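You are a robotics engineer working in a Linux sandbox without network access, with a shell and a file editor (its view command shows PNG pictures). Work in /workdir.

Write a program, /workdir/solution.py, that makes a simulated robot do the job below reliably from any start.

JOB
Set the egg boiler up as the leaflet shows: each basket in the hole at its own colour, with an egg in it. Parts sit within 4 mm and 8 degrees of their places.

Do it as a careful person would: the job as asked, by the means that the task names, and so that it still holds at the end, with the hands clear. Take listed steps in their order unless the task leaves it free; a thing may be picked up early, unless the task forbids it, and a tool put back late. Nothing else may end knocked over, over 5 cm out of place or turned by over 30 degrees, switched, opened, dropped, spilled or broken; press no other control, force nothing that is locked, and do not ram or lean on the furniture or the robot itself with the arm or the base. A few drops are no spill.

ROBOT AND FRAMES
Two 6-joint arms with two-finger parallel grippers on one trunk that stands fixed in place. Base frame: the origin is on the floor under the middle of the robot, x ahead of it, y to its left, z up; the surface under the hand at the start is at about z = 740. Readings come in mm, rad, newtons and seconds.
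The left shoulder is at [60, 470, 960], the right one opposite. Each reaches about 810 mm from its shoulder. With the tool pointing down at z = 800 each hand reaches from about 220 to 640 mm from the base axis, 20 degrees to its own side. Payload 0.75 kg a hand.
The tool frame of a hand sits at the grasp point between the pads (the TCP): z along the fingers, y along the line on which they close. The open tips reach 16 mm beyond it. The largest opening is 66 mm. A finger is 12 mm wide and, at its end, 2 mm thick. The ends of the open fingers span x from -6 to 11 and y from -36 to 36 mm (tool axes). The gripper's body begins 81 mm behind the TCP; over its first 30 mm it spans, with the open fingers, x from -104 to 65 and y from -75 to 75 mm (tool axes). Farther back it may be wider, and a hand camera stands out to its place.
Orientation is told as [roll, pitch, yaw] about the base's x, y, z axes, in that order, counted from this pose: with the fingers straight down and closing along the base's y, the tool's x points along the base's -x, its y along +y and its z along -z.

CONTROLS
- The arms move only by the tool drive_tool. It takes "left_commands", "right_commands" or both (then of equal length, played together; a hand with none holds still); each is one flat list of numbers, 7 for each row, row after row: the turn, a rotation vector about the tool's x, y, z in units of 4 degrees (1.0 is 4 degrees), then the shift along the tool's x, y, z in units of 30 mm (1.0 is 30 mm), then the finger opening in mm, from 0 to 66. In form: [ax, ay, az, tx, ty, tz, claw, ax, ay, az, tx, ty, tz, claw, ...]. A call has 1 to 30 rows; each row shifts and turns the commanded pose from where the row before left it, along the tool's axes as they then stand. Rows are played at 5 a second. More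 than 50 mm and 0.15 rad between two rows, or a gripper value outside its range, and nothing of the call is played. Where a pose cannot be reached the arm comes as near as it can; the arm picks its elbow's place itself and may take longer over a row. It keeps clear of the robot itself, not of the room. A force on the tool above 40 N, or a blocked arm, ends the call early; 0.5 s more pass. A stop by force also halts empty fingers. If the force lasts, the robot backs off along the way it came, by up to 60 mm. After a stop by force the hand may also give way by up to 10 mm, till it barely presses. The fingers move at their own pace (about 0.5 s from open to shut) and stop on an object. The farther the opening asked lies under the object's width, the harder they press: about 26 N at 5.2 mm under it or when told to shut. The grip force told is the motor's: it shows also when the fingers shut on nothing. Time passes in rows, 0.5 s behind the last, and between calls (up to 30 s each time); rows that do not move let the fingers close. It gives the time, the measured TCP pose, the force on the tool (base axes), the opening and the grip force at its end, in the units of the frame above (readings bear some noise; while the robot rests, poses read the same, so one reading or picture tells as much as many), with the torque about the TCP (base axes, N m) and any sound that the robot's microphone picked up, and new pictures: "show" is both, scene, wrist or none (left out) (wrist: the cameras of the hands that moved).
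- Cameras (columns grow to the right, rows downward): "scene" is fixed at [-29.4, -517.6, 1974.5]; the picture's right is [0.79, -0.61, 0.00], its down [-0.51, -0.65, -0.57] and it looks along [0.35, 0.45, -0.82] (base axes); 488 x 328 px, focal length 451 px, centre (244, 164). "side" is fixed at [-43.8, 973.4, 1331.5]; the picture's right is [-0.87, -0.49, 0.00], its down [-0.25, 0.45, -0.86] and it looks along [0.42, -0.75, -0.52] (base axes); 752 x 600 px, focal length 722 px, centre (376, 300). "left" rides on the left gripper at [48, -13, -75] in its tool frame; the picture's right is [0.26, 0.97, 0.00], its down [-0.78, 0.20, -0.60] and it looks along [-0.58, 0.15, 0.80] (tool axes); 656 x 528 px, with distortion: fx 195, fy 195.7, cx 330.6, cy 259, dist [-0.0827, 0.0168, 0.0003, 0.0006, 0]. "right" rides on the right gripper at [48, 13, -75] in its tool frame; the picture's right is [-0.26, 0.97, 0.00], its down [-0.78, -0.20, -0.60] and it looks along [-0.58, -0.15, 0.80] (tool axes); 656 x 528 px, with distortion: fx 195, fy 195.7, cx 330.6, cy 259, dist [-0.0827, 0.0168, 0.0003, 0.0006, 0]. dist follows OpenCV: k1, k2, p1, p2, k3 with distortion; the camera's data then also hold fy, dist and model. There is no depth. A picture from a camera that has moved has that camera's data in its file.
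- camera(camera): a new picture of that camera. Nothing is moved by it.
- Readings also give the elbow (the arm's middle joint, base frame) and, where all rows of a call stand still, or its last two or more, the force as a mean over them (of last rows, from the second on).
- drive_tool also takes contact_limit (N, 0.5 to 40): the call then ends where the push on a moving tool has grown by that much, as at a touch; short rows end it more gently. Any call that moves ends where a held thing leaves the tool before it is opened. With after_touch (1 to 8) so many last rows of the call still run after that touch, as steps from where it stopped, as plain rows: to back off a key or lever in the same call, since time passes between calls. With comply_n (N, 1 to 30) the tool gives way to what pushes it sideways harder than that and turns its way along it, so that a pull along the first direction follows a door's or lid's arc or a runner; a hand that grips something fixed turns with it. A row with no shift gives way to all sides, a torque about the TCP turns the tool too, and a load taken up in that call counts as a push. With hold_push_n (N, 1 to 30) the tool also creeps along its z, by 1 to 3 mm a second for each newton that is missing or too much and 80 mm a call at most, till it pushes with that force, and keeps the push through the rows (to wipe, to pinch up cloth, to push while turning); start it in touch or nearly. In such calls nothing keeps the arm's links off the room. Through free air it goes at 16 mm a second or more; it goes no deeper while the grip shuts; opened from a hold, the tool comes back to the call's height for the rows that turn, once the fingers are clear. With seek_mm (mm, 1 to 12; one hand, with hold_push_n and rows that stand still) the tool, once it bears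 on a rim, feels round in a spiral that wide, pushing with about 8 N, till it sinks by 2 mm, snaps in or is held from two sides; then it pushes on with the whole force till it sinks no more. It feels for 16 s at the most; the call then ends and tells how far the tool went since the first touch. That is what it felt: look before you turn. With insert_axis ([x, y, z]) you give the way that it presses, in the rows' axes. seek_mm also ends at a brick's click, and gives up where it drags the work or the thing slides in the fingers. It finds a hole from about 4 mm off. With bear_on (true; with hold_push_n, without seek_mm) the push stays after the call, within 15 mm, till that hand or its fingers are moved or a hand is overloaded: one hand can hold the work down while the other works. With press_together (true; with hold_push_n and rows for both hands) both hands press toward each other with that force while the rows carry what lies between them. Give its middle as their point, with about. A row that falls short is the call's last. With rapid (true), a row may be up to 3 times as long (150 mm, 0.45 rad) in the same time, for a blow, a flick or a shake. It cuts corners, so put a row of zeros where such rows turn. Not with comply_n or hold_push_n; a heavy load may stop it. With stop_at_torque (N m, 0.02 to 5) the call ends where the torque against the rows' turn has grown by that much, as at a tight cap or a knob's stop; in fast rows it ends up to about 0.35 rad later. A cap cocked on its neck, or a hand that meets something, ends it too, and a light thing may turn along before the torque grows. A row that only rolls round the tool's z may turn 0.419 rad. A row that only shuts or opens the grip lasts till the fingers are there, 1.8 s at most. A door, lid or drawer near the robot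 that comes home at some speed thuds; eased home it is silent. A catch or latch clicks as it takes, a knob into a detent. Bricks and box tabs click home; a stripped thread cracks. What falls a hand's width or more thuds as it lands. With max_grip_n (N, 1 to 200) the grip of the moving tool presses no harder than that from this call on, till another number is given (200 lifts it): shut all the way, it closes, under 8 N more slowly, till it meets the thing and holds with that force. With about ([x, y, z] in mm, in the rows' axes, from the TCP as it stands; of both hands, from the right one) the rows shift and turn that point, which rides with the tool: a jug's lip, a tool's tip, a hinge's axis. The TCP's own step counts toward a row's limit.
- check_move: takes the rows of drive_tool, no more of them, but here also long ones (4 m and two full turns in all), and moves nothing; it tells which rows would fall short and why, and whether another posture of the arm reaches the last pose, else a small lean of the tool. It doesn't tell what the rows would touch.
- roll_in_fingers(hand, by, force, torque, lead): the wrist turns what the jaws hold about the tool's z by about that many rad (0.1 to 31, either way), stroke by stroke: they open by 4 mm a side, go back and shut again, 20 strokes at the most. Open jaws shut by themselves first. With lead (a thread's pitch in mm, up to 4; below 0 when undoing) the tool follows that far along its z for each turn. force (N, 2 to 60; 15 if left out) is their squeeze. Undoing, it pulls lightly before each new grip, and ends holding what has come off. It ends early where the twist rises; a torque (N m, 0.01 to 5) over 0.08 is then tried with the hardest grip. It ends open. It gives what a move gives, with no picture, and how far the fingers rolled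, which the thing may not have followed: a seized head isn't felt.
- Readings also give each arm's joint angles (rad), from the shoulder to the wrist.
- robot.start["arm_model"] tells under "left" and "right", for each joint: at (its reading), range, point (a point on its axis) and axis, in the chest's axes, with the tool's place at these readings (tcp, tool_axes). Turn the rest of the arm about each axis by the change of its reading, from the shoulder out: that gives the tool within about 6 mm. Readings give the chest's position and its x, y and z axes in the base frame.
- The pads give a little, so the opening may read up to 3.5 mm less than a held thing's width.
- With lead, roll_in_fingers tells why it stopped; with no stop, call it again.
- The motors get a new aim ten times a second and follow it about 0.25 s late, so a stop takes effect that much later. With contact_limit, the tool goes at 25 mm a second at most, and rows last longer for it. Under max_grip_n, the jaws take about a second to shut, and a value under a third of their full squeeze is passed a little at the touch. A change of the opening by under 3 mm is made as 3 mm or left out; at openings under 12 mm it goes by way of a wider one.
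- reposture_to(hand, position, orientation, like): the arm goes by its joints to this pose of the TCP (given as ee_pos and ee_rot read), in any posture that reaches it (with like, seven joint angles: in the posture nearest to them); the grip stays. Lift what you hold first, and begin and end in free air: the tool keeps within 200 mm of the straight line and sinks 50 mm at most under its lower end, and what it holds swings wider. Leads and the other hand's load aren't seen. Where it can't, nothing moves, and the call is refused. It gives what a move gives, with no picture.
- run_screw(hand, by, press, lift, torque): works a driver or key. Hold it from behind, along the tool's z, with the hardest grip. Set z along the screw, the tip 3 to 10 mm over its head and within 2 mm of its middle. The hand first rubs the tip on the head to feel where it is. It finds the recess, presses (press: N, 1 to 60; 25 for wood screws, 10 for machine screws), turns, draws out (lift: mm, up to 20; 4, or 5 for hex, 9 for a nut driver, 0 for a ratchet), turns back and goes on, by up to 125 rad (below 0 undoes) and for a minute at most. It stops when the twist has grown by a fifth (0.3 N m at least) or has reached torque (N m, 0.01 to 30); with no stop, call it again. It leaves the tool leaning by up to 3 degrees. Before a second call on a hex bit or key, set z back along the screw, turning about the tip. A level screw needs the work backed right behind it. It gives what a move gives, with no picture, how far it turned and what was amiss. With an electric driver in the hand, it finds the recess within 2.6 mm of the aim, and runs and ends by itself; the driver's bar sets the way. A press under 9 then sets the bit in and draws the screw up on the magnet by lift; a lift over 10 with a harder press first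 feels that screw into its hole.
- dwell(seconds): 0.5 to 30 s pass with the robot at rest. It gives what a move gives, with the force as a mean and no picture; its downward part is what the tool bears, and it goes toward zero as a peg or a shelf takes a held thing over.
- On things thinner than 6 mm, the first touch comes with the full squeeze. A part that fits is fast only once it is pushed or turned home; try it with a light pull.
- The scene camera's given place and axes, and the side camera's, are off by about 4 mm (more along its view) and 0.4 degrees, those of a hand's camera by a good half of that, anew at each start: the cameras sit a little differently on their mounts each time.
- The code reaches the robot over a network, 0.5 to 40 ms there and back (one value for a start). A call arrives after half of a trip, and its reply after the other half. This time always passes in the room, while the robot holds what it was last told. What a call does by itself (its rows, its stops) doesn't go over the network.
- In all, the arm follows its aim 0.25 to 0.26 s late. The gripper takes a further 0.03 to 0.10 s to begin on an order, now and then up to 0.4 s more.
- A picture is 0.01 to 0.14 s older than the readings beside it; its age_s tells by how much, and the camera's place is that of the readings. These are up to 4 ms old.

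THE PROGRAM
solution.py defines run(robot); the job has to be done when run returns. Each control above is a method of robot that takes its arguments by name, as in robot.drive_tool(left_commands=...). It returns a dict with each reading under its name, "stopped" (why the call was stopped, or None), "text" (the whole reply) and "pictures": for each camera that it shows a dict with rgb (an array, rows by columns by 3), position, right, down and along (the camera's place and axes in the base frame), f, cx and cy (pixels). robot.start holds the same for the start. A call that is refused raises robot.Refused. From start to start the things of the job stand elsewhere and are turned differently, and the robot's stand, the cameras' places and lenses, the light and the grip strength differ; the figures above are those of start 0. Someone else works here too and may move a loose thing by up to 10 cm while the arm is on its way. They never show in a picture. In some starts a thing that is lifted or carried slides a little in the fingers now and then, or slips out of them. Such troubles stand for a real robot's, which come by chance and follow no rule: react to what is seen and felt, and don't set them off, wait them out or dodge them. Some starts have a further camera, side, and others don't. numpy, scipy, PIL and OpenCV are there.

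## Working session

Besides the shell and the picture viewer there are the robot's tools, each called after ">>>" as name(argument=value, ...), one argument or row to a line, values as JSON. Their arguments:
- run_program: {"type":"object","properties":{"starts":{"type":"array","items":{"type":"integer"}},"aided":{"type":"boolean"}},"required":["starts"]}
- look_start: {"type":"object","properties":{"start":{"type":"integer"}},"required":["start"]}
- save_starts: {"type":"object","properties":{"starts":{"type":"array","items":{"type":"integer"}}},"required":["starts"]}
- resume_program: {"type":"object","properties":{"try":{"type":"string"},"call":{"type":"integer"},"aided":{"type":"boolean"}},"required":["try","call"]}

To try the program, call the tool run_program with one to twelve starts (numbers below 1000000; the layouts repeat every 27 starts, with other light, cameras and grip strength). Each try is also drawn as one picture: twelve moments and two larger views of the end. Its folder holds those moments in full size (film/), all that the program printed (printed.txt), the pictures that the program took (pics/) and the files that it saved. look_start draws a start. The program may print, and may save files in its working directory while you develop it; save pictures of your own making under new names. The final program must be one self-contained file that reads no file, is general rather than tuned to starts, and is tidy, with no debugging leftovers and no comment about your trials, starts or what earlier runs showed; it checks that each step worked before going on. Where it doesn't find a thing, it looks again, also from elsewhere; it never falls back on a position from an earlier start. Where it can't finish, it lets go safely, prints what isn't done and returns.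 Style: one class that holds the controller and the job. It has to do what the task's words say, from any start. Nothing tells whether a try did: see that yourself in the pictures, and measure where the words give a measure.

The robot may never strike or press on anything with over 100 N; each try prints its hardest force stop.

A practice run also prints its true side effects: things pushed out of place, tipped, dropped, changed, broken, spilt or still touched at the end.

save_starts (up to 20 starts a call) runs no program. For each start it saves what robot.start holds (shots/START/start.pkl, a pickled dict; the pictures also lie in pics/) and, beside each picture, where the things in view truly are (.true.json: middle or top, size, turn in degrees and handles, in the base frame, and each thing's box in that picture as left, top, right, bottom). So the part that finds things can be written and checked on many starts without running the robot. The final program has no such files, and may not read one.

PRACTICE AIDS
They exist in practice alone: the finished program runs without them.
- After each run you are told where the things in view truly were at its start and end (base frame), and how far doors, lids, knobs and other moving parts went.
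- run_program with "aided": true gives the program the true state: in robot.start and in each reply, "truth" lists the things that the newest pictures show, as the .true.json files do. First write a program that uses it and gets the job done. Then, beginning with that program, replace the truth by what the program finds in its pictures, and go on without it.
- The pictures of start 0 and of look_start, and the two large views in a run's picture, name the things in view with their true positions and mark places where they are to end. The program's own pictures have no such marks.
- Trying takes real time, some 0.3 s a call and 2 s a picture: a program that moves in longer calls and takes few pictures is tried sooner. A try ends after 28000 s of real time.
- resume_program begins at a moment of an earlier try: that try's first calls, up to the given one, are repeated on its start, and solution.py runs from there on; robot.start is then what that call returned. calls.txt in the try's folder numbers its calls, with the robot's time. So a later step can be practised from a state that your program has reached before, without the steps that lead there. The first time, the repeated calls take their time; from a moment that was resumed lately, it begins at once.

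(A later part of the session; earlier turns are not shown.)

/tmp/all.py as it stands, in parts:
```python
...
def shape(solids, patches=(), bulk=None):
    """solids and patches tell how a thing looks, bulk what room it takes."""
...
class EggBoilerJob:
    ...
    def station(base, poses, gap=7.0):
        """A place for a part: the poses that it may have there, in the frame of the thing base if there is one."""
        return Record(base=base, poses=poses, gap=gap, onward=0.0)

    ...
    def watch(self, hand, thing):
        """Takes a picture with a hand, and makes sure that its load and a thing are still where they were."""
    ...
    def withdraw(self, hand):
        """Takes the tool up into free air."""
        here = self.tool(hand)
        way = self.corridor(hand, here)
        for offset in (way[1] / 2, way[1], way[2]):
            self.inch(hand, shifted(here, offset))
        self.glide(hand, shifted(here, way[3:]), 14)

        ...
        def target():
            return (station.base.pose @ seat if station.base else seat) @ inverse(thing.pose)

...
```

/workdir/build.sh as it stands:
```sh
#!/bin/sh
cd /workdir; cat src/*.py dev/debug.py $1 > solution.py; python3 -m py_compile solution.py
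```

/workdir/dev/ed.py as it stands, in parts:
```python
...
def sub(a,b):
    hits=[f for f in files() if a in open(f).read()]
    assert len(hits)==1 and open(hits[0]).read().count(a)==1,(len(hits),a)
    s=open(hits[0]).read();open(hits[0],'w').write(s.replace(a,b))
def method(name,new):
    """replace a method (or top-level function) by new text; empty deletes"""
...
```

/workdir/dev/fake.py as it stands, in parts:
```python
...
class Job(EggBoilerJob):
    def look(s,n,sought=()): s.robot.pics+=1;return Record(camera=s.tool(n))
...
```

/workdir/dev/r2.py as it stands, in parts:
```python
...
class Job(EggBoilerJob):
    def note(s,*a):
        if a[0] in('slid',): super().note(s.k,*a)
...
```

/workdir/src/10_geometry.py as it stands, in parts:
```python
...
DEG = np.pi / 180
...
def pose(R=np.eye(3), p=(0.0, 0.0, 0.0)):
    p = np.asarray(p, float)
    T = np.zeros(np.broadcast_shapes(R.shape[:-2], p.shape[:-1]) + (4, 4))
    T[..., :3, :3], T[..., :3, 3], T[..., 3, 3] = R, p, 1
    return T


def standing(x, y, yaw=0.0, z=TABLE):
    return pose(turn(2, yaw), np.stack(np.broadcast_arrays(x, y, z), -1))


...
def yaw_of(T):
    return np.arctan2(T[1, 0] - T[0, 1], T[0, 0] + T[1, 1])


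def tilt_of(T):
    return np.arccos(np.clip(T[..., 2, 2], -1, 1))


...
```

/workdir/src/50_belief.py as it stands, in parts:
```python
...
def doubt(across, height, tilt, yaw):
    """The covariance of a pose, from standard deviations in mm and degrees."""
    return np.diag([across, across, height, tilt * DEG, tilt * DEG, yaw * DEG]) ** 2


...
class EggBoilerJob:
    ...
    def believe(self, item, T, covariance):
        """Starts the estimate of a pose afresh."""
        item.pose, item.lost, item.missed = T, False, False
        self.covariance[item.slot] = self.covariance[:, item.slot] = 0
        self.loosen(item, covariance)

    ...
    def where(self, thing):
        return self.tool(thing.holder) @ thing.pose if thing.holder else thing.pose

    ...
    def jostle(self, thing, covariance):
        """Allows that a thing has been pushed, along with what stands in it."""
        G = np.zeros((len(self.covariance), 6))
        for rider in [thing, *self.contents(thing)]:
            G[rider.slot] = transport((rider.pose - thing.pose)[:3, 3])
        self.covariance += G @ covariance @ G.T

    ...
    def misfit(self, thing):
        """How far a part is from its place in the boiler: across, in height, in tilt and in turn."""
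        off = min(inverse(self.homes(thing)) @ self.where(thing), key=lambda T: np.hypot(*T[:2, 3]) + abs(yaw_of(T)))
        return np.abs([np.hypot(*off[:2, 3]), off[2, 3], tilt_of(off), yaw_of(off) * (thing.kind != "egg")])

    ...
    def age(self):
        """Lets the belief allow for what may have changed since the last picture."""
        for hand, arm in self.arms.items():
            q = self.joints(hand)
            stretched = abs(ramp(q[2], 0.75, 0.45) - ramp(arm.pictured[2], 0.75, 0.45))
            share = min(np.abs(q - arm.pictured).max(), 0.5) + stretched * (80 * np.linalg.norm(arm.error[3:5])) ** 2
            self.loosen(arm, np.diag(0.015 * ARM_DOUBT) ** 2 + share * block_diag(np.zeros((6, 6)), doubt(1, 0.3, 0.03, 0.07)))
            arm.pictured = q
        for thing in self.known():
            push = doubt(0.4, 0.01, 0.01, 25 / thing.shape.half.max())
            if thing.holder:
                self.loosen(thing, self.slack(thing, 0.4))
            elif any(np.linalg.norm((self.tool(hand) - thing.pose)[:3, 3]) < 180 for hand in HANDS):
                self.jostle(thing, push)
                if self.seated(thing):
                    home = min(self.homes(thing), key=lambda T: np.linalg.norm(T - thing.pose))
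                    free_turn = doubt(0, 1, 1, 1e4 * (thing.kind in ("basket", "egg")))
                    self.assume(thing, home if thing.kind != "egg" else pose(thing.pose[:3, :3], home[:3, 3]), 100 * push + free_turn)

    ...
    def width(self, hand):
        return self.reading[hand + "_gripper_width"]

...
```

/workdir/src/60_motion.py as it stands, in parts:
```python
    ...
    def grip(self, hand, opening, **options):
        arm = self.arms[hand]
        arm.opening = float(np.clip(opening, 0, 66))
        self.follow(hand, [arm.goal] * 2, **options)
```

```bash
cd /workdir && cat src/70_plan.py src/80_job.py dev/debug.py
```

```text
    # -------------------------------------------------------------- planning

    def obstacles(self, but=None):
        loose = [thing for thing in self.things.values() if thing is not but and thing.pose is not None and not thing.holder]
        return [(PLATFORM, np.eye(4))] + [(body, thing.pose) for thing in loose for body in thing.shape.bulk]

    def bodies(self, hand):
        """The hand and what it holds."""
        load = self.arms[hand].load
        if load:
            return gripper(hand, self.width(hand)) + [(body, load.pose) for body in load.shape.bulk]
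        return gripper(hand, self.arms[hand].opening)

    @staticmethod
    def station(base, poses, gap=7.0):
        """A place for a part: the poses that it may have there, in the frame of the thing base if there is one."""
        return Record(base=base, poses=poses, gap=gap, onward=0.0)

    @staticmethod
    def poses_at(station):
        return station.base.pose @ station.poses if station.base else station.poses

    def costs(self, hand, thing, station, grasps):
        """How awkward each grasp is (columns) for each pose at a station (rows)."""
        tools = self.poses_at(station)[:, None] @ np.array([grasp.pose for grasp in grasps])
        lean = np.pi - tilt_of(tools)
        margin = joint_margin(self.posture(hand, tools))
        cost = np.where((margin > 0) & (lean < 63 * DEG),
                        lean ** 2 + np.exp(-np.abs(margin) / 0.12) + np.maximum(tools[..., 2, 0] - 0.2, 0), np.inf)
        widths = np.array([grasp.width for grasp in grasps])
        for width in set(widths):
            for rise in (0, 20, 45):
                chosen = np.isfinite(cost) & (widths == width)
                gap = clearance(gripper(hand, width + 2 * station.gap), shifted(tools[chosen], rise * UP),
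                                self.obstacles(thing), 12)
                cost[chosen] += np.where(gap > -3.5, np.exp(-gap / 3) * (2 if rise else 4), np.inf)
        return cost + [grasp.cost for grasp in grasps]

    def free_spots(self, thing, count=6):
        """Well spread places on the table where a part can be set down to be gripped anew."""
        grid = lattice(range(290, 600, 10), range(-300, 560, 10), TABLE + 10)
        room = np.min([distance_to(body, apply(inverse(T), grid)) for body, T in self.obstacles(thing)], 0)
        room -= np.linalg.norm(thing.shape.corners[:, :2], axis=1).max()
        stretch = np.max([np.linalg.norm((grid - SHOULDER[hand])[:, :2], axis=1) for hand in HANDS], 0)
        merit = np.where(room > 10, np.minimum(room, 60) - 0.2 * np.maximum(stretch, 590), -np.inf)
        spots = []
        while len(spots) < count and np.isfinite(merit.max()):
            spots.append(grid[merit.argmax()])
            merit[np.linalg.norm(grid - spots[-1], axis=1) < 120] = -np.inf
        rests = [spins(24)]
        if thing.kind == "egg" and tilt_of(self.where(thing)) > 30 * DEG:
            rests.append((spins(24)[:, None] @ EGG_LYING @ spins(2)).reshape(-1, 4, 4))
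        return [self.station(None, standing(x, y) @ poses, 5.0) for x, y, _ in spots for poses in rests]

    def route(self, thing, goal):
        """The cheapest way to the goal, by free spots if need be: first hand, first grasp, and the stations."""
        grasps = GRASPS[thing.kind]
        turns = spins(48 if thing.kind == "egg" else 1)
        source = self.station(None, self.where(thing) @ turns)
        picks = np.array([self.costs(hand, thing, source, grasps) for hand in HANDS])

        def survey(stations):
            return [[self.costs(hand, thing, station, grasps).min(0) for hand in HANDS] for station in stations]

        stations, table = [goal], np.array(survey([goal]))
        if thing.holder or not (picks.min(1) + table[0]).min() < picks.min() + table.min() + REGRIP_COST:
            spots = self.free_spots(thing)
            stations, table = stations + spots, np.array([*table, *survey(spots)])
        legs = (table[:, None] + table).min((2, 3)) + REGRIP_COST
        onward = np.where(np.arange(len(stations)) == 0, 0, np.inf)
        for _ in range(3):
            onward = np.minimum(onward, (legs + onward).min(1))
        for station, cost in zip(stations, onward):
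            station.onward = min(cost, 100)
        total = picks + (table + onward[:, None, None]).min(0)[:, None]
        h, i, j = np.unravel_index(total.argmin(), total.shape)
        return Record(cost=total.min(), hand=HANDS[h], grasp=turns[i] @ grasps[j].pose, width=grasps[j].width,
                      gap=source.gap, stations=stations)

    def destination(self, hand, stations):
        """The best station, and pose there, for the part as it sits in the hand."""
        thing = self.arms[hand].load
        grasp = Record(pose=inverse(thing.pose), width=self.width(hand), cost=0)
        options = [(cost + station.onward, station, T) for station in stations
                   for cost, T in zip(self.costs(hand, thing, station, [grasp])[:, 0], station.poses)]
        return min(options, key=lambda option: option[0])

    def corridor(self, hand, T):
        """Offsets from the tool pose T that lead up into free air with the most room."""
        bodies, obstacles = self.bodies(hand), self.obstacles()
        sideways = np.vstack([np.zeros(3), ring(1.5, 0, n=8), ring(3, 0, n=8)])
        offsets = [np.zeros(3)]
        while offsets[-1][2] < 140:
            options = offsets[-1] + 12 * UP + sideways
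            gaps = clearance(bodies, shifted(T, options), obstacles, 14)
            best = (np.minimum(gaps, 6) - 0.25 * np.linalg.norm(sideways, axis=1)).argmax()
            offsets.append(options[best])
            if gaps[best] >= 14 and offsets[-1][2] > 40:
                break
        return np.array(offsets)

    def passage(self, hand, goal):
        """Postures that take the arm to the goal posture clear of everything."""
        start = self.arms[hand].goal
        bodies, obstacles = self.bodies(hand), self.obstacles()
        ends = self.tool(hand, np.array([start, goal]))
        inward = unit((SHOULDER[hand] - ends[:, :3, 3]) * [1, 1, 0])
        at_ends = clearance(bodies, ends, obstacles, 25) - 1
        best = None
        for rise, pull in sorted(((rise, pull) for rise in range(0, 260, 20) for pull in (0, 70, 140)), key=sum):
            lifts = np.maximum(ends[:, 2, 3].min() + rise - ends[:, 2, 3], 0)
            vias = [self.near_posture(hand, shifted(T, lift * UP + pull * way), q)
                    for T, lift, way, q in zip(ends, lifts, inward, (start, goal))]
            path = paced(hand, [start, *vias, goal], 32)
            tools = self.tool(hand, path)
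            away = np.linalg.norm(tools[:, None, :2, 3] - ends[:, :2, 3], axis=2)
            spare = (clearance(bodies, tools, obstacles, 25) - np.minimum((at_ends + 0.2 * away).min(1), 25)).min()
            if best is None or spare > best[0]:
                best = spare, path
            if spare >= 0:
                break
        return best[1]
    # -------------------------------------------------------------- handling

    def watch(self, hand, thing):
        """Takes a picture with a hand, and makes sure that its load and a thing are still where they were."""
        if self.arms[hand].load and self.width(hand) < SHUT:
            raise RuntimeError("the hand is empty")
        self.look(hand)
        if thing and thing.shown > 14:
            least = (0.62 if thing.kind == "egg" else POOR_MATCH) - 0.07 * self.tries["searches", thing.name]
            thing.missed = thing.match < least
            if thing.missed:
                raise RuntimeError(f"{thing.name} does not show as expected")

    def approach(self, hand, target, watched, sink=0.0):
        """Brings the tool from above to the pose target(), which follows the watched thing from picture to picture.

        It goes up to sink deeper, and ends early where it bears on something. Tells how high above the target it is.
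        """
        arm, planned = self.arms[hand], target()
        way = self.corridor(hand, planned)

        def above(height):
            return shifted(target(), [*(np.interp(height, way[:, 2], way[:, k]) for k in (0, 1)), height])

        def offset():
            return spot(self.tool(hand) - target(), self.tip(hand))

        def check():
            self.watch(hand, watched)
            shift, twist = np.linalg.norm(difference(target(), planned).reshape(2, 3), axis=1)
            if shift > 15 or twist > 12 * DEG:
                raise RuntimeError("the place has changed")
            return offset()[2]

        if np.linalg.norm(offset()) < 10:
            self.glide(hand, [above(9)], 5)
        else:
            self.travel(hand, self.near_posture(hand, shifted(planned, way[-1]), self.posture(hand, planned)))
        if arm.load:
            self.loosen(arm.load, self.slack(arm.load, 1))
        elif not self.seated(watched):
            self.jostle(watched, doubt(3, 0, 0, 4))
        pictured, pressed = check(), 0.0
        for _ in range(20):
            height = offset()[2]
            if height < 1 - sink or pressed > BEARING:
                break
            if height > CLOSE_ABOVE + 6:
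                step = (height - CLOSE_ABOVE) / np.ceil((height - CLOSE_ABOVE) / 30)
                self.glide(hand, [above(height - share * step) for share in (0.1, 0.5, 1)])
            else:
                step = min(6, height + sink)
                self.inch(hand, above(height - step))
            lag = offset()[2] - (height - step)
            pressed = pressed + lag if lag > 0.5 * step else min(lag, -arm.trim[2])
            if 4 < offset()[2] < pictured - 9:
                pictured = check()
        check()
        self.note("bottom", offset(), pressed, arm.trim[:3], self.reading[hand + "_ft_force"])
        arm.trim[2] += max(pressed, 0)
        return offset()[2]

    def withdraw(self, hand):
        """Takes the tool up into free air."""
        here = self.tool(hand)
        way = self.corridor(hand, here)
        for offset in (way[1] / 2, way[1], way[2]):
            self.inch(hand, shifted(here, offset))
        self.glide(hand, shifted(here, way[3:]), 14)

    def seize(self, thing, route):
        """Grips a part as the route tells."""
        hand, arm = route.hand, self.arms[route.hand]
        arm.opening = min(66.0, route.width + 2 * route.gap)
        if self.approach(hand, lambda: thing.pose @ route.grasp, thing) > 5:
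            thing.missed = True
            raise RuntimeError("the fingers met something")
        pad = pose(p=self.tip(hand))
        off = difference(inverse(self.tool(hand)) @ thing.pose @ route.grasp @ pad, pad)
        self.grip(hand, 0, max_grip_n=SQUEEZE[thing.kind])
        self.note("width", self.width(hand), self.reading[hand + "_grasp_force"], off / [1, 1, 1, DEG, DEG, DEG])
        if not max(route.width - 5, SHUT) < self.width(hand) < route.width + 3:
            self.grip(hand, route.width + 2 * route.gap)
            thing.missed = True
            raise RuntimeError("the grip missed")
        self.believe(thing, nudged(pad, off * [1, 0, 1, 0, 1, 0]) @ inverse(route.grasp @ pad), doubt(0.5, 0.3, 0.4, 0.4))
        thing.holder, arm.load = hand, thing
        self.look(hand)

    def detach(self, hand):
        """Believes a hand's load to be out of the hand."""
        thing = self.arms[hand].load
        self.believe(thing, self.where(thing), doubt(2, 2, 3, 3))
        thing.holder = self.arms[hand].load = None
        return thing

    def release(self, hand, gap):
        """Lets go of the load, gets clear of it and sees how it stands."""
        thing = self.detach(hand)
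        self.level(thing, 7)
        thing.vague = tilt_of(thing.pose) > 5 * DEG
        self.grip(hand, max(self.width(hand) + 2 * gap + 1, 12.5))
        self.look(hand)
        self.withdraw(hand)
        self.jostle(thing, doubt(1, 0, 0, 2))
        self.watch(hand, thing)
        self.note("released", thing.name, thing.pose[:3, 3], self.misfit(thing) / [1, 1, DEG, DEG], thing.match)

    def lift(self, thing):
        self.withdraw(thing.holder)
        self.loosen(thing, self.slack(thing, 1.5))
        self.watch(thing.holder, None)

    def place(self, thing, stations):
        """Sets a held part down at the best of the stations."""
        hand = thing.holder
        cost, station, seat = self.destination(hand, stations)
        self.note("place", cost, station.base and station.base.name, seat[:3, 3])
        if not np.isfinite(cost):
            raise RuntimeError("there is nowhere to put it")

        def target():
            return (station.base.pose @ seat if station.base else seat) @ inverse(thing.pose)

        if self.approach(hand, target, station.base, SINK[thing.kind]) > 5:
            raise RuntimeError("it does not go in")
        self.release(hand, station.gap)

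    def recover(self):
        """After a setback: notes a load that is gone, and takes the hands up into free air."""
        for hand, arm in self.arms.items():
            if arm.load and (self.width(hand) < SHUT or "left the tool" in str(self.reading["stopped"])):
                thing = self.detach(hand)
                thing.pose, thing.lost = standing(*thing.pose[:2, 3], yaw_of(thing.pose)), True
        for hand in HANDS:
            if clearance(self.bodies(hand), self.tool(hand)[None], self.obstacles(), 14)[0] < 14:
                self.withdraw(hand)

    # -------------------------------------------------------------- the job

    def seat_for(self, thing, base):
        """The station at which a part belongs in the one that takes it."""
        if thing.kind == "egg":
            return self.station(base, shifted(spins(48), BASKET_FLOOR * UP), 2.5)
        if thing.kind != "basket" or self.seated(thing):
            return self.station(self.things["boiler"], HOMES[thing.name], 5.0)
        poses = inverse(base.pose) @ self.homes(thing)
        hole = np.sign(poses[0, :2, 3]) * (HOLE_X, HOLE_Y)
        poses[0, :2, 3] = np.clip(poses[0, :2, 3], hole - 0.7, hole + 0.7)
        return self.station(base, poses, 5.0)

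    def may(self, effort, thing):
        return self.tries[effort, thing.name] < LIMITS[effort]

    def steps(self):
        """What belongs in what, in the leaflet's order."""
        boiler, pan, rack, *baskets = (self.things[name] for name in ("boiler", "pan", "rack", *SEATS))
        steps = [(pan, boiler), (rack, pan)] + [(basket, rack) for basket in baskets]
        laid = {basket.name: egg for basket in baskets for egg in self.contents(basket)}
        spare = [egg for egg in self.things.values() if egg.kind == "egg" and not any(egg is other for other in laid.values())]
        spare.sort(key=lambda egg: (egg.lost, not egg.holder, not self.may("moves", egg),
                                    egg.lost or np.linalg.norm(egg.pose[:3, 3] - SHOULDER["left"])))
        for basket in sorted(baskets, key=lambda basket: SEATS[basket.name][0] == 0):
            steps.append((laid.get(basket.name) or spare.pop(0), basket))
        return steps

    def next_step(self):
        """The step of a part that is in a hand, else the first one that is still to do and can be tried, if any."""
        steps = self.steps()
        for thing, base in steps:
            if thing.holder:
                return thing, base
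        for thing, base in steps:
            empty = not self.contents(thing)
            if self.seated(thing):
                inexact = not self.seated(thing, EXACT.get(thing.kind, SEATED))
                if inexact and self.may("touch-ups", thing) and (empty or thing.kind == "basket"):
                    return thing, base
            elif not thing.lost and empty and self.ready(base) and self.may("moves", thing):
                return thing, base
        return None

    def ready(self, base):
        return not base.lost if base.kind == "boiler" else self.seated(base)

    def advance(self, thing, base):
        """Moves a part to its seat or to a free spot on the way there, or sets it straight in its seat."""
        if thing.holder and not (self.may("moves", thing) and self.ready(base)):
            return self.place(thing, self.free_spots(thing))
        touch_up = self.seated(thing)
        self.tries["touch-ups" if touch_up else "moves", thing.name] += 1
        route = self.route(thing, self.seat_for(thing, base))
        self.note("route", thing.name, base.name, route.hand, route.cost, route.width, self.misfit(thing) / [1, 1, DEG, DEG])
        if not thing.holder:
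            if not np.isfinite(route.cost):
                raise RuntimeError("there is no way to move it")
            self.seize(thing, route)
            if not touch_up:
                self.lift(thing)
        return self.place(thing, route.stations[:1] if touch_up else route.stations)

    def review(self):
        """Looks the boiler over from several sides, and each egg that does not seem upright from close by."""
        views = self.circle(spot(self.things["boiler"].pose, 60 * UP), 110)
        for egg in self.known("egg"):
            fit = self.fit(egg, egg.pose, ADRIFT, views)
            self.note("review", egg.name, tilt_of(fit.pose) / DEG, fit.shown, fit.match)
            if self.seated(egg) and (tilt_of(fit.pose) > 6 * DEG or fit.match < GOOD_MATCH):
                self.inspect(egg)

    def work(self):
        """Does the steps as they are seen to be needed, until a last look shows none."""
        reviewed = False
        while True:
            for thing in self.things.values():
                needed = thing.pose is not None or thing.kind not in ("flat", "leaflet")
                if (thing.lost or thing.missed) and needed and not thing.holder and self.may("searches", thing):
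                    self.seek(thing)
            step = self.next_step()
            if step and step[0].vague and not step[0].holder:
                self.inspect(step[0])
            elif step:
                self.advance(*step)
            elif reviewed or self.things["boiler"].lost:
                return
            else:
                self.review()
            reviewed = not step

    def run(self):
        for hand in HANDS:
            self.anchor(hand)
        self.survey(LOOKOUTS[0])
        for _ in range(60):
            try:
                self.recover()
                self.work()
                break
            except (RuntimeError, self.robot.Refused) as setback:
                self.note("SETBACK", setback)
        for hand in HANDS:
            self.park(hand)
        for thing, base in self.steps():
            if not self.seated(thing):
                print(f"Not done: {thing.name} is not in its place in {base.name}.")
    def note(self, *a):
        np.set_printoptions(precision=1, suppress=True, linewidth=220)
        print("[%d %.0f]" % (len(getattr(self.robot, "log", [])), self.reading["clock"]), *[("%.2f" % x if isinstance(x, float) else str(x).replace("\n", "")) for x in a], file=getattr(self.robot, "notes", None), flush=True)

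    def note_hop(self, hand, T):
        tip = self.tip(hand)
        self.note("hop", hand[0], "z%.0f" % spot(T, tip)[2], "err", spot(self.tool(hand), tip) - spot(T, tip), difference(self.tool(hand), T)[3:] / DEG, "trim", self.arms[hand].trim[:3])

    def note_view(self, view):
        self.note("look", view.name, " ".join("%s:%d/%.2f" % (t.name.replace(" ", "")[:4], t.shown, t.match) for t in self.known() if t.shown > 3))
        if hasattr(self.robot, "log") and hasattr(view, "edges"):
            e = self.robot.log[-1]
            e["edges"] = (view.edges.pixels.astype(np.float32), view.found.astype(np.float16))
            e["belief"] = {t.name: self.where(t) for t in self.known()}
            e["eye"] = view.camera
            e["tools"] = {h: self.tool(h) for h in HANDS}

    def snapshot(self):
        return dict(P=self.covariance.astype(np.float32), tries=dict(self.tries),
                    arms={h: {k: (v.name if k == "load" and v else np.copy(v) if isinstance(v, np.ndarray) else v) for k, v in vars(a).items()} for h, a in self.arms.items()},
                    cameras={n: dict(vars(c)) for n, c in self.cameras.items()},
                    things={n: {k: v for k, v in vars(t).items() if k != "shape"} for n, t in self.things.items()})


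class Recorder:
    def __init__(self, robot):
        self.inner, self.start, self.Refused, self.log = robot, robot.start, robot.Refused, []
        self.first = self.pack(robot.start)
        self.notes = open("notes.txt", "w")

    def pack(self, r):
        d = dict(r)
        d["pictures"] = {c: {k: (cv2.imencode(".jpg", v, [cv2.IMWRITE_JPEG_QUALITY, 96, cv2.IMWRITE_JPEG_SAMPLING_FACTOR, cv2.IMWRITE_JPEG_SAMPLING_FACTOR_444])[1] if k == "rgb" else v) for k, v in p.items()} for c, p in r.get("pictures", {}).items()}
        return d

    def __getattr__(self, name):
        def call(**kw):
            if len(self.log) > 1150: raise KeyboardInterrupt
            entry = dict(call=name, args=kw, goal={h: a.goal for h, a in self.job.arms.items()}, aim={h: a.aim for h, a in self.job.arms.items()})
            if name == "camera":
                entry["before"] = self.job.snapshot()
            self.log.append(entry)
            try:
                r = getattr(self.inner, name)(**kw)
            except self.Refused as e:
                entry["refused"] = str(e)
                self.job.note("REFUSED", e)
                raise
            entry["reply"] = self.pack(r)
            for k in r:
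                if "sound" in k or "heard" in k: self.job.note("SOUND", k, r[k])
            return r
        return call


def run(robot):
    import pickle, traceback
    rec = Recorder(robot)
    rec.job = EggBoilerJob(rec)
    try:
        main(rec.job)
    except (Exception, KeyboardInterrupt):
        print(traceback.format_exc())
        rec.job.note("CRASH", traceback.format_exc())
    pickle.dump((rec.first, rec.log), open("log.pkl", "wb"))


def main(job):
    job.run()
```

```bash
cd /workdir && cat dev/ed.py dev/h.py dev/fake.py dev/r2.py dev/ev.py dev/bt.py dev/show.py dev/par.sh dev/r1.py
```

```text
import glob,re
def files(): return sorted(glob.glob('/workdir/src/*.py'))+['/workdir/dev/debug.py']
def sub(a,b):
    hits=[f for f in files() if a in open(f).read()]
    assert len(hits)==1 and open(hits[0]).read().count(a)==1,(len(hits),a)
    s=open(hits[0]).read();open(hits[0],'w').write(s.replace(a,b))
def method(name,new):
    """replace a method (or top-level function) by new text; empty deletes"""
    for f in files():
        s=open(f).read()
        m=re.search(r'^(    @staticmethod\n)?    def %s\(.*?(?=^    def |^    @|^    # -----|^\S|\Z)'%name,s,re.S|re.M)
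        if m:
            tail='\n' if m.group(0).endswith('\n\n') else ''
            open(f,'w').write(s[:m.start()]+(new.strip('\n')+'\n'+tail if new else '')+s[m.end():]);return
    raise KeyError(name)
import sys,glob,time,pickle,os,json
sys.path.insert(0,'/workdir/dev')
_src=''.join(open(f).read() for f in sorted(glob.glob('/workdir/src/*.py'))+['/workdir/dev/debug.py'])
open('/tmp/all.py','w').write(_src)
exec(compile(_src,'/tmp/all.py','exec'))
from util import loadlog,pic,tile,save,camT,plane
np.set_printoptions(precision=2,suppress=True,linewidth=200)
exec(open('/workdir/dev/truth.py').read())
def decode(d):
    d=dict(d);d['pictures']={c:pic(d,c) for c in d['pictures']};return d
def draw(view,sc=2):
    im=cv2.resize(np.clip(view.tone**2-4,0,255).astype(np.uint8),None,fx=sc,fy=sc,interpolation=cv2.INTER_CUBIC)
    if hasattr(view,'edges'):
        for u,q in zip(view.edges.pixels,view.found): cv2.circle(im,tuple(int(x) for x in (u+.5)*sc),1 if sc>1 else 0,(0,255,255) if q>.5 else (255,0,255),-1)
    return im
def load(run): return pickle.load(open('/workdir/runs/%s/log.pkl'%run,'rb'))
def jq(r,h): return np.delete(r[h+'_joint angles'],2)*JOINT_SIGN[h]
def aims_of(e,h):
    rows=np.reshape(e['args'][h+'_commands'],(-1,7));T=forward(h,e['aim'][h]);out=[T]
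    for r in rows[::-1]:
        T=T@inverse(pose(Rotation.from_rotvec(r[:3]*4*DEG).as_matrix(),r[3:6]*30));out.append(T)
    return backward(h,np.array(out[::-1]))
from h import *
from d1 import truth_of
class Fake:
    Refused=KeyError
    def __init__(s,k):
        s.start=pickle.load(open('/workdir/shots/%d/start.pkl'%k,'rb'))
        trs=[json.load(open(f))['things'] for f in glob.glob('/workdir/shots/%d/pics/*.true.json'%k)]
        s.start['truth']=max(trs,key=lambda t:len(true_poses(t)))
        s.r=dict(s.start);s.pics=0;s.calls=0
    def upd(s,n):
        s.r=dict(s.r);s.r['clock']+=n*.2+.5;s.calls+=1
        for h,a in s.job.arms.items():
            s.r[h+'_joint angles']=np.insert(a.goal*JOINT_SIGN[h],2,0)
            s.r[h+'_gripper_width']=a.opening if a.opening else s.w
        return s.r
    def reposture_to(s,**k): return s.upd(3)
    def drive_tool(s,**k): return s.upd(len(k.get('left_commands',k.get('right_commands')))/7)
class Job(EggBoilerJob):
    def look(s,n,sought=()): s.robot.pics+=1;return Record(camera=s.tool(n))
    def survey(s,p):
        for n,T in true_poses(s.robot.start['truth']).items(): s.believe(s.things[n],T,AT_REST)
        for x in p: s.peek(x,270);h='left' if x[1]>0 else 'right';s.note('peek',x,s.tool(h)[:3,3],s.joints(h))
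    def seize(s,t,r): s.robot.w=r.width;super().seize(t,r)
    def note(s,*a):
        if a[0] in SHOW: super().note(*a)
SHOW=sys.argv[2].split(',')+['SETBACK']
for k in map(int,sys.argv[1].split(',')):
    f=Fake(k);f.job=Job(f);t0=time.time();f.job.run();print(k,'clock',f.r['clock'],'pics',f.pics,'calls',f.calls,'cpu',time.time()-t0,len(f.job.known()),'tries',sum(f.job.tries.values()),flush=True)
from h import *
from k1 import restore
from bt import terr
# replay the pictures of a run through the present tracker: r2.py run start:hi,... [v]
class Job(EggBoilerJob):
    def note(s,*a):
        if a[0] in('slid',): super().note(s.k,*a)
    def note_view(s,v): pass
for st in sys.argv[2].split(','):
    st,hi=st.split(':');f,L=load('%s_start%s'%(sys.argv[1],st));job=Job(Record(start=decode(f)));begun=False;t0=time.time();n=0;E={'held':[],'seated':[]}
    for k,e in enumerate(L[:int(hi)]):
        job.k=k+1
        if 'reply' not in e: continue
        if e['call']!='camera': job.reading=e['reply'];continue
        b=e['before'];c=e['args']['camera']
        if not b['tries']: continue
        if not begun: restore(job,b);begun=True
        for h,a in job.arms.items():
            a.opening=b['arms'][h]['opening'];l=b['arms'][h]['load']
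            if a.load and not l: job.level(job.detach(h),7)
            if l and not a.load:
                t=job.things[l];job.believe(t,b['things'][l]['pose'],doubt(.5,.3,.4,.4));job.loosen(t,job.slack(t,.7));t.holder=h;a.load=t
            elif l and np.abs(a.pictured-job.joints(h)).max()>.08: job.loosen(a.load,job.slack(a.load,1.2))
        job.absorb(c,pic(e['reply'],c));n+=1
        tr=e['reply']['truth'];d={t.name:terr(t.name,job.where(t),tr) for t in job.known() if t.shown>20};d={k:v for k,v in d.items() if v is not None}
        g=[v[:3] for n_,v in d.items() if n_=='boiler'] or [v[:3] for n_,v in d.items() if not job.things[n_].holder]
        if not g: continue
        g=np.median(g,0);out=[]
        for n_,v in d.items():
            t=job.things[n_];v[:3]-=g
            if t.holder or job.seated(t): E['held' if t.holder else 'seated'].append(v[:4])
            if np.abs(v[:3]).max()>3 or abs(v[3])>4 or t.missed: out.append('%s%s(%s|%d/%.2f)'%(n_,'*'*bool(t.holder),','.join('%d'%round(x) for x in v[:4]),t.shown,t.match))
        if out and len(sys.argv)>3: print(k+1,*out)
    print(st,'%.2f s/pic'%((time.time()-t0)/n),{k:(np.sqrt(np.mean(np.square(v),0)),np.abs(v).max(0)) for k,v in E.items()},flush=True)
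from h import *
from d1 import NM
import re
# true story of the things inside the boiler, in the boiler's frame
def story(run,hi=9999):
    f,L=load(run);B=None;last={};out=[]
    for k,e in enumerate(L[:hi]):
        tr=e.get('reply',{}).get('truth',[])
        if e['call']!='camera' or not tr: continue
        held=[a['load'] for a in e['before']['arms'].values() if a['load']]
        b=[t for t in tr if t['name']=='egg boiler']
        if not b: continue
        b=b[0];B=standing(*b['centre'][:2],b['yaw']*DEG,0);ch=[]
        for t in tr:
            kind={v:n for n,v in NM.items()}.get(t['name'])
            p=spot(inverse(B),t['centre'])
            if not kind or abs(p[0])>110 or abs(p[1])>80: continue
            if held and (held[0].split()[0]==kind or kind=='basket' and held[0] in SEATS) and np.linalg.norm(e['belief'][held[0]][:2,3]-t['centre'][:2])<30: continue
            yaw=(t['yaw']-b['yaw']+90)%180-90;key=kind
            if kind=='boiler': v=np.r_[t['centre'],t['yaw'],t['tilt']]
            elif kind in('pan','rack'): v=np.r_[p[:2],p[2]-(795 if kind=='pan' else 810),yaw,t['tilt']]
            else:
                n=min(SEATS,key=lambda n:np.linalg.norm(p[:2]-np.multiply(SEATS[n],(63,34))));key=n if kind=='basket' else 'e'+n
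                v=np.r_[p[:2]-np.multiply(SEATS[n],(63,39 if kind=='basket' else 34)),p[2]-(815 if kind=='basket' else 796),yaw*(kind=='basket'),t['tilt']]
            if key not in last or np.abs(v-last[key]).max()>2.6: ch.append('%s(%s)'%(key,','.join('%d'%round(x) for x in v)));last[key]=v
        if ch: out.append('%d: %s'%(k+1,' '.join(ch)))
    return out
if __name__=='__main__':
    for r in sys.argv[1].split(','): print(r,' | '.join(story(r,*map(int,sys.argv[2:]))))
from h import *
from d1 import NM
# bt.py run lo hi names : belief minus truth
def terr(n,T,tr):
    kind='basket' if n in SEATS else n.split()[0]
    c=spot(T,{'basket':(0,5,51),'egg':(0,0,28),'boiler':(0,0,34),'pan':(0,0,35),'rack':(0,0,46),'flat':(0,0,10)}[kind]);xs=[x for x in tr if x['name']==NM[kind]]
    if not xs: return None
    x=min(xs,key=lambda x:np.linalg.norm(x['centre']-c));per=180 if kind in('pan','rack','flat') else 360
    return np.r_[c-x['centre'],(yaw_of(T)/DEG-x['yaw']+per/2)%per-per/2 if kind!='egg' else 0,tilt_of(T)/DEG,x['tilt']]
if __name__=='__main__':
  f,L=load(sys.argv[1])
  for k in range(int(sys.argv[2]),int(sys.argv[3])+1):
    e=L[k-1]
    if 'belief' in e: print(k,*['%s %s'%(n,' '.join('%5.1f'%v for v in d)) for n in sys.argv[4].split(',') if n in e['belief'] and (d:=terr(n,e['belief'][n],e['reply']['truth'])) is not None],sep=' | ')
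from h import *
# show.py run calls [scale] [crop]
first,L=load(sys.argv[1]);ims=[];sc=float(sys.argv[3]) if len(sys.argv)>3 else 1
crop=list(map(int,sys.argv[4].split(','))) if len(sys.argv)>4 else [0,0,656,460]
for k in sys.argv[2].split(','):
    e=L[abs(int(k))-1];c=list(e['reply']['pictures'])[0];im=pic(e['reply'],c)['rgb']
    im=np.pad(im,((0,300),(0,300),(0,0)));im=cv2.resize((255*(im/255.)**.75).astype(np.uint8),None,fx=sc,fy=sc,interpolation=cv2.INTER_CUBIC)
    if 'edges' in e and int(k)>0:
        for u,q in zip(*e['edges']): cv2.circle(im,tuple(int(x) for x in (u+.5)*sc),1 if sc>1.2 else 0,(0,255,255) if q>.5 else (255,0,255),-1)
    x0,y0,x1,y1=[int(v*sc) for v in crop];im=im[y0:y1,x0:x1].copy();cv2.putText(im,k,(3,14),0,.5,(255,255,0),1);ims.append(im)
save('show',tile(ims,min(len(ims),max(1,1700//ims[0].shape[1]))))
#!/bin/sh
# par.sh script run listA listB [extra]
export OMP_NUM_THREADS=1 OPENBLAS_NUM_THREADS=1; cd /workdir/dev
timeout 570 python3 $1 $2 $3 $5 > /tmp/a.txt 2>&1 & timeout 570 python3 $1 $2 $4 $5 > /tmp/b.txt 2>&1; wait; cat /tmp/a.txt /tmp/b.txt
from h import *
from e1 import cmp
class Replay:
    Refused=KeyError
    def __init__(s,run):
        s.first,s.L=load(run);s.start=decode(s.first);s.k=0
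    def camera(s,camera):
        while s.L[s.k]['call']!='camera':
            s.job.reading=s.L[s.k]['reply'];s.k+=1
        s.k+=1;return decode(s.L[s.k-1]['reply'])
    def next_name(s): return next(e['args']['camera'] for e in s.L[s.k:] if e['call']=='camera')
class Job(EggBoilerJob):
    def park(s,h): pass
    def peek(s,point,distance,earlier=(),sought=()): return [*earlier,s.look(s.robot.next_name(),sought)]
    def compare(s,views): s.views=views;super().compare(views)
    def note(s,*a):
        if a[0] in SHOW or a[0]+str(a[1]) in SHOW: super().note(s.robot.k,*a)
SHOW=sys.argv[3].split(',') if len(sys.argv)>3 else []
if __name__=='__main__':
  for k in sys.argv[2].split(','):
    r=Replay('%s_start%s'%(sys.argv[1],k));j=r.job=Job(r);t0=time.time();j.survey(LOOKOUTS[0])
    tr=[x for e in r.L[:r.k] if 'truth' in e['reply'] for x in e['reply']['truth']]
    lf=[x for x in tr if x['name']=='leaflet' and -400<x['centre'][1]<800];L=j.things['leaflet']
    print(k,'%.0fs'%(time.time()-t0),cmp({t.name:t.pose for t in j.known()},tr),'MISSING',[t.name for t in j.things.values() if t.lost],'leaf',lf and not L.lost and (L.pose[:2,3]-lf[0]['centre'][:2]).round(),'|',' '.join('%s%.0f'%(t.name[:2],100*j.fit(t,t.pose,AT_REST,j.views).match) for t in j.known()),flush=True)
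    if 'v' in SHOW: save('r1',tile([cv2.resize(draw(v,2),(560,440),interpolation=cv2.INTER_AREA) for v in j.views],3))
```

View /workdir/start0/pics/000_side.png

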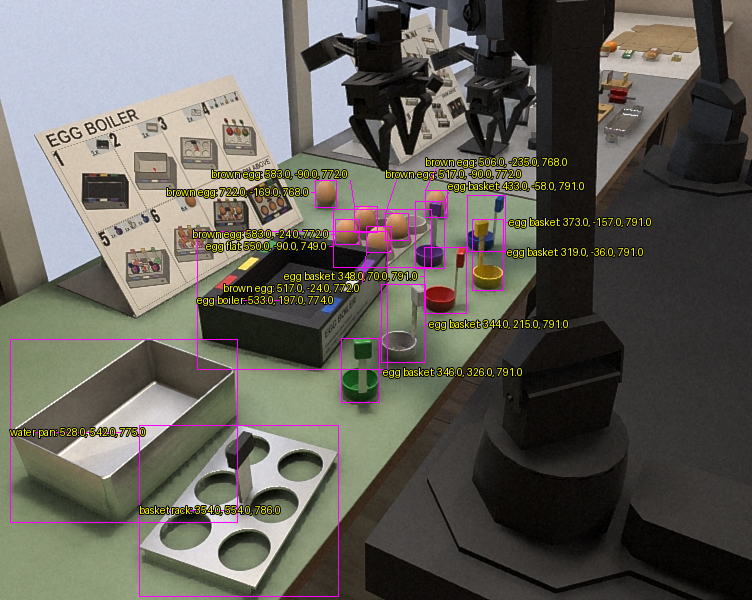

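```bash
cd /workdir/dev && export OMP_NUM_THREADS=1 OPENBLAS_NUM_THREADS=1 && python3 - <<'E'
from ed import *
method('detach','''
    def detach(self, hand, T):
        """Believes a hand's load to be out of the hand, at about the pose T."""
        thing = self.arms[hand].load
        thing.holder = self.arms[hand].load = None
        thing.vague = tilt_of(T) > 5 * DEG
        self.believe(thing, T, doubt(1.5, 0.3, 0.4, 80 / thing.shape.half.max()))
        return thing
''')
method('release','''
    def release(self, hand, T, gap):
        """Lets go of the load at the pose T, gets clear of it and sees how it stands."""
        thing = self.detach(hand, T)
        self.grip(hand, max(self.width(hand) + 2 * gap + 1, 12.5))
        self.look(hand)
        self.withdraw(hand)
        self.jostle(thing, doubt(1, 0, 0, 50 / thing.shape.half.max()))
        self.watch(hand, thing)
        self.note("released", thing.name, thing.pose[:3, 3], self.misfit(thing) / [1, 1, DEG, DEG], thing.match)
''')
sub('self.release(hand, station.gap)','self.release(hand, target() @ thing.pose, station.gap)')
sub('''                thing = self.detach(hand)
                thing.pose, thing.lost = standing(*thing.pose[:2, 3], yaw_of(thing.pose)), True
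''','''                T = self.where(arm.load)
                self.detach(hand, standing(*T[:2, 3], yaw_of(T))).lost = True
''')
sub('100 * push + free_turn','30 * push + free_turn')
E
sed -i 's/if a.load and not l: job.level(job.detach(h),7)/if a.load and not l:\n                t=a.load;T=job.where(t);H=min(job.homes(t),key=lambda H:np.linalg.norm(H-T));job.detach(h,(H if t.kind!="egg" else standing(*H[:2,3],yaw_of(T),H[2,3])) if np.linalg.norm((H-T)[:3,3])<15 else standing(*T[:2,3],yaw_of(T)))/' r2.py
cd .. && ./build.sh && cd dev && (timeout 500 python3 fake.py 0,3 none > /tmp/a.txt 2>&1 & timeout 500 python3 fake.py 4,9 none >/tmp/b.txt 2>&1; wait; tail -n 20 /tmp/a.txt /tmp/b.txt | cut -c1-200)
```

```text
==> /tmp/a.txt <==
Traceback (most recent call last):
  File "/workdir/dev/fake.py", line 28, in <module>
    f=Fake(k);f.job=Job(f);t0=time.time();f.job.run();print(k,'clock',f.r['clock'],'pics',f.pics,'calls',f.calls,'cpu',time.time()-t0,len(f.job.known()),'tries',sum(f.job.tries.values()),flush=True)
                                          ~~~~~~~~~^^
  File "/tmp/all.py", line 1552, in run
    self.work()
    ~~~~~~~~~^^
  File "/tmp/all.py", line 1542, in work
    self.review()
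    ~~~~~~~~~~~^^
  File "/tmp/all.py", line 1521, in review
    fit = self.fit(egg, egg.pose, ADRIFT, views)
  File "/tmp/all.py", line 875, in fit
    parent = view.tools.get(thing.holder, np.eye(4))
             ^^^^^^^^^^
AttributeError: 'types.SimpleNamespace' object has no attribute 'tools'

==> /tmp/b.txt <==
[0 787] SETBACK there is no way to move it
[0 787] SETBACK there is no way to move it
[0 787] SETBACK there is no way to move it
[0 787] SETBACK there is no way to move it
Traceback (most recent call last):
  File "/workdir/dev/fake.py", line 28, in <module>
    f=Fake(k);f.job=Job(f);t0=time.time();f.job.run();print(k,'clock',f.r['clock'],'pics',f.pics,'calls',f.calls,'cpu',time.time()-t0,len(f.job.known()),'tries',sum(f.job.tries.values()),flush=True)
                                          ~~~~~~~~~^^
  File "/tmp/all.py", line 1552, in run
    self.work()
    ~~~~~~~~~^^
  File "/tmp/all.py", line 1542, in work
    self.review()
    ~~~~~~~~~~~^^
  File "/tmp/all.py", line 1521, in review
    fit = self.fit(egg, egg.pose, ADRIFT, views)
  File "/tmp/all.py", line 875, in fit
    parent = view.tools.get(thing.holder, np.eye(4))
             ^^^^^^^^^^
AttributeError: 'types.SimpleNamespace' object has no attribute 'tools'
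```

```bash
cd /workdir && sed -i 's/    def seize(s,t,r)/    def review(s): pass\n    def inspect(s,t): t.vague=t.missed=False\n    def seize(s,t,r)/' dev/fake.py
```

```text
(no output)
```

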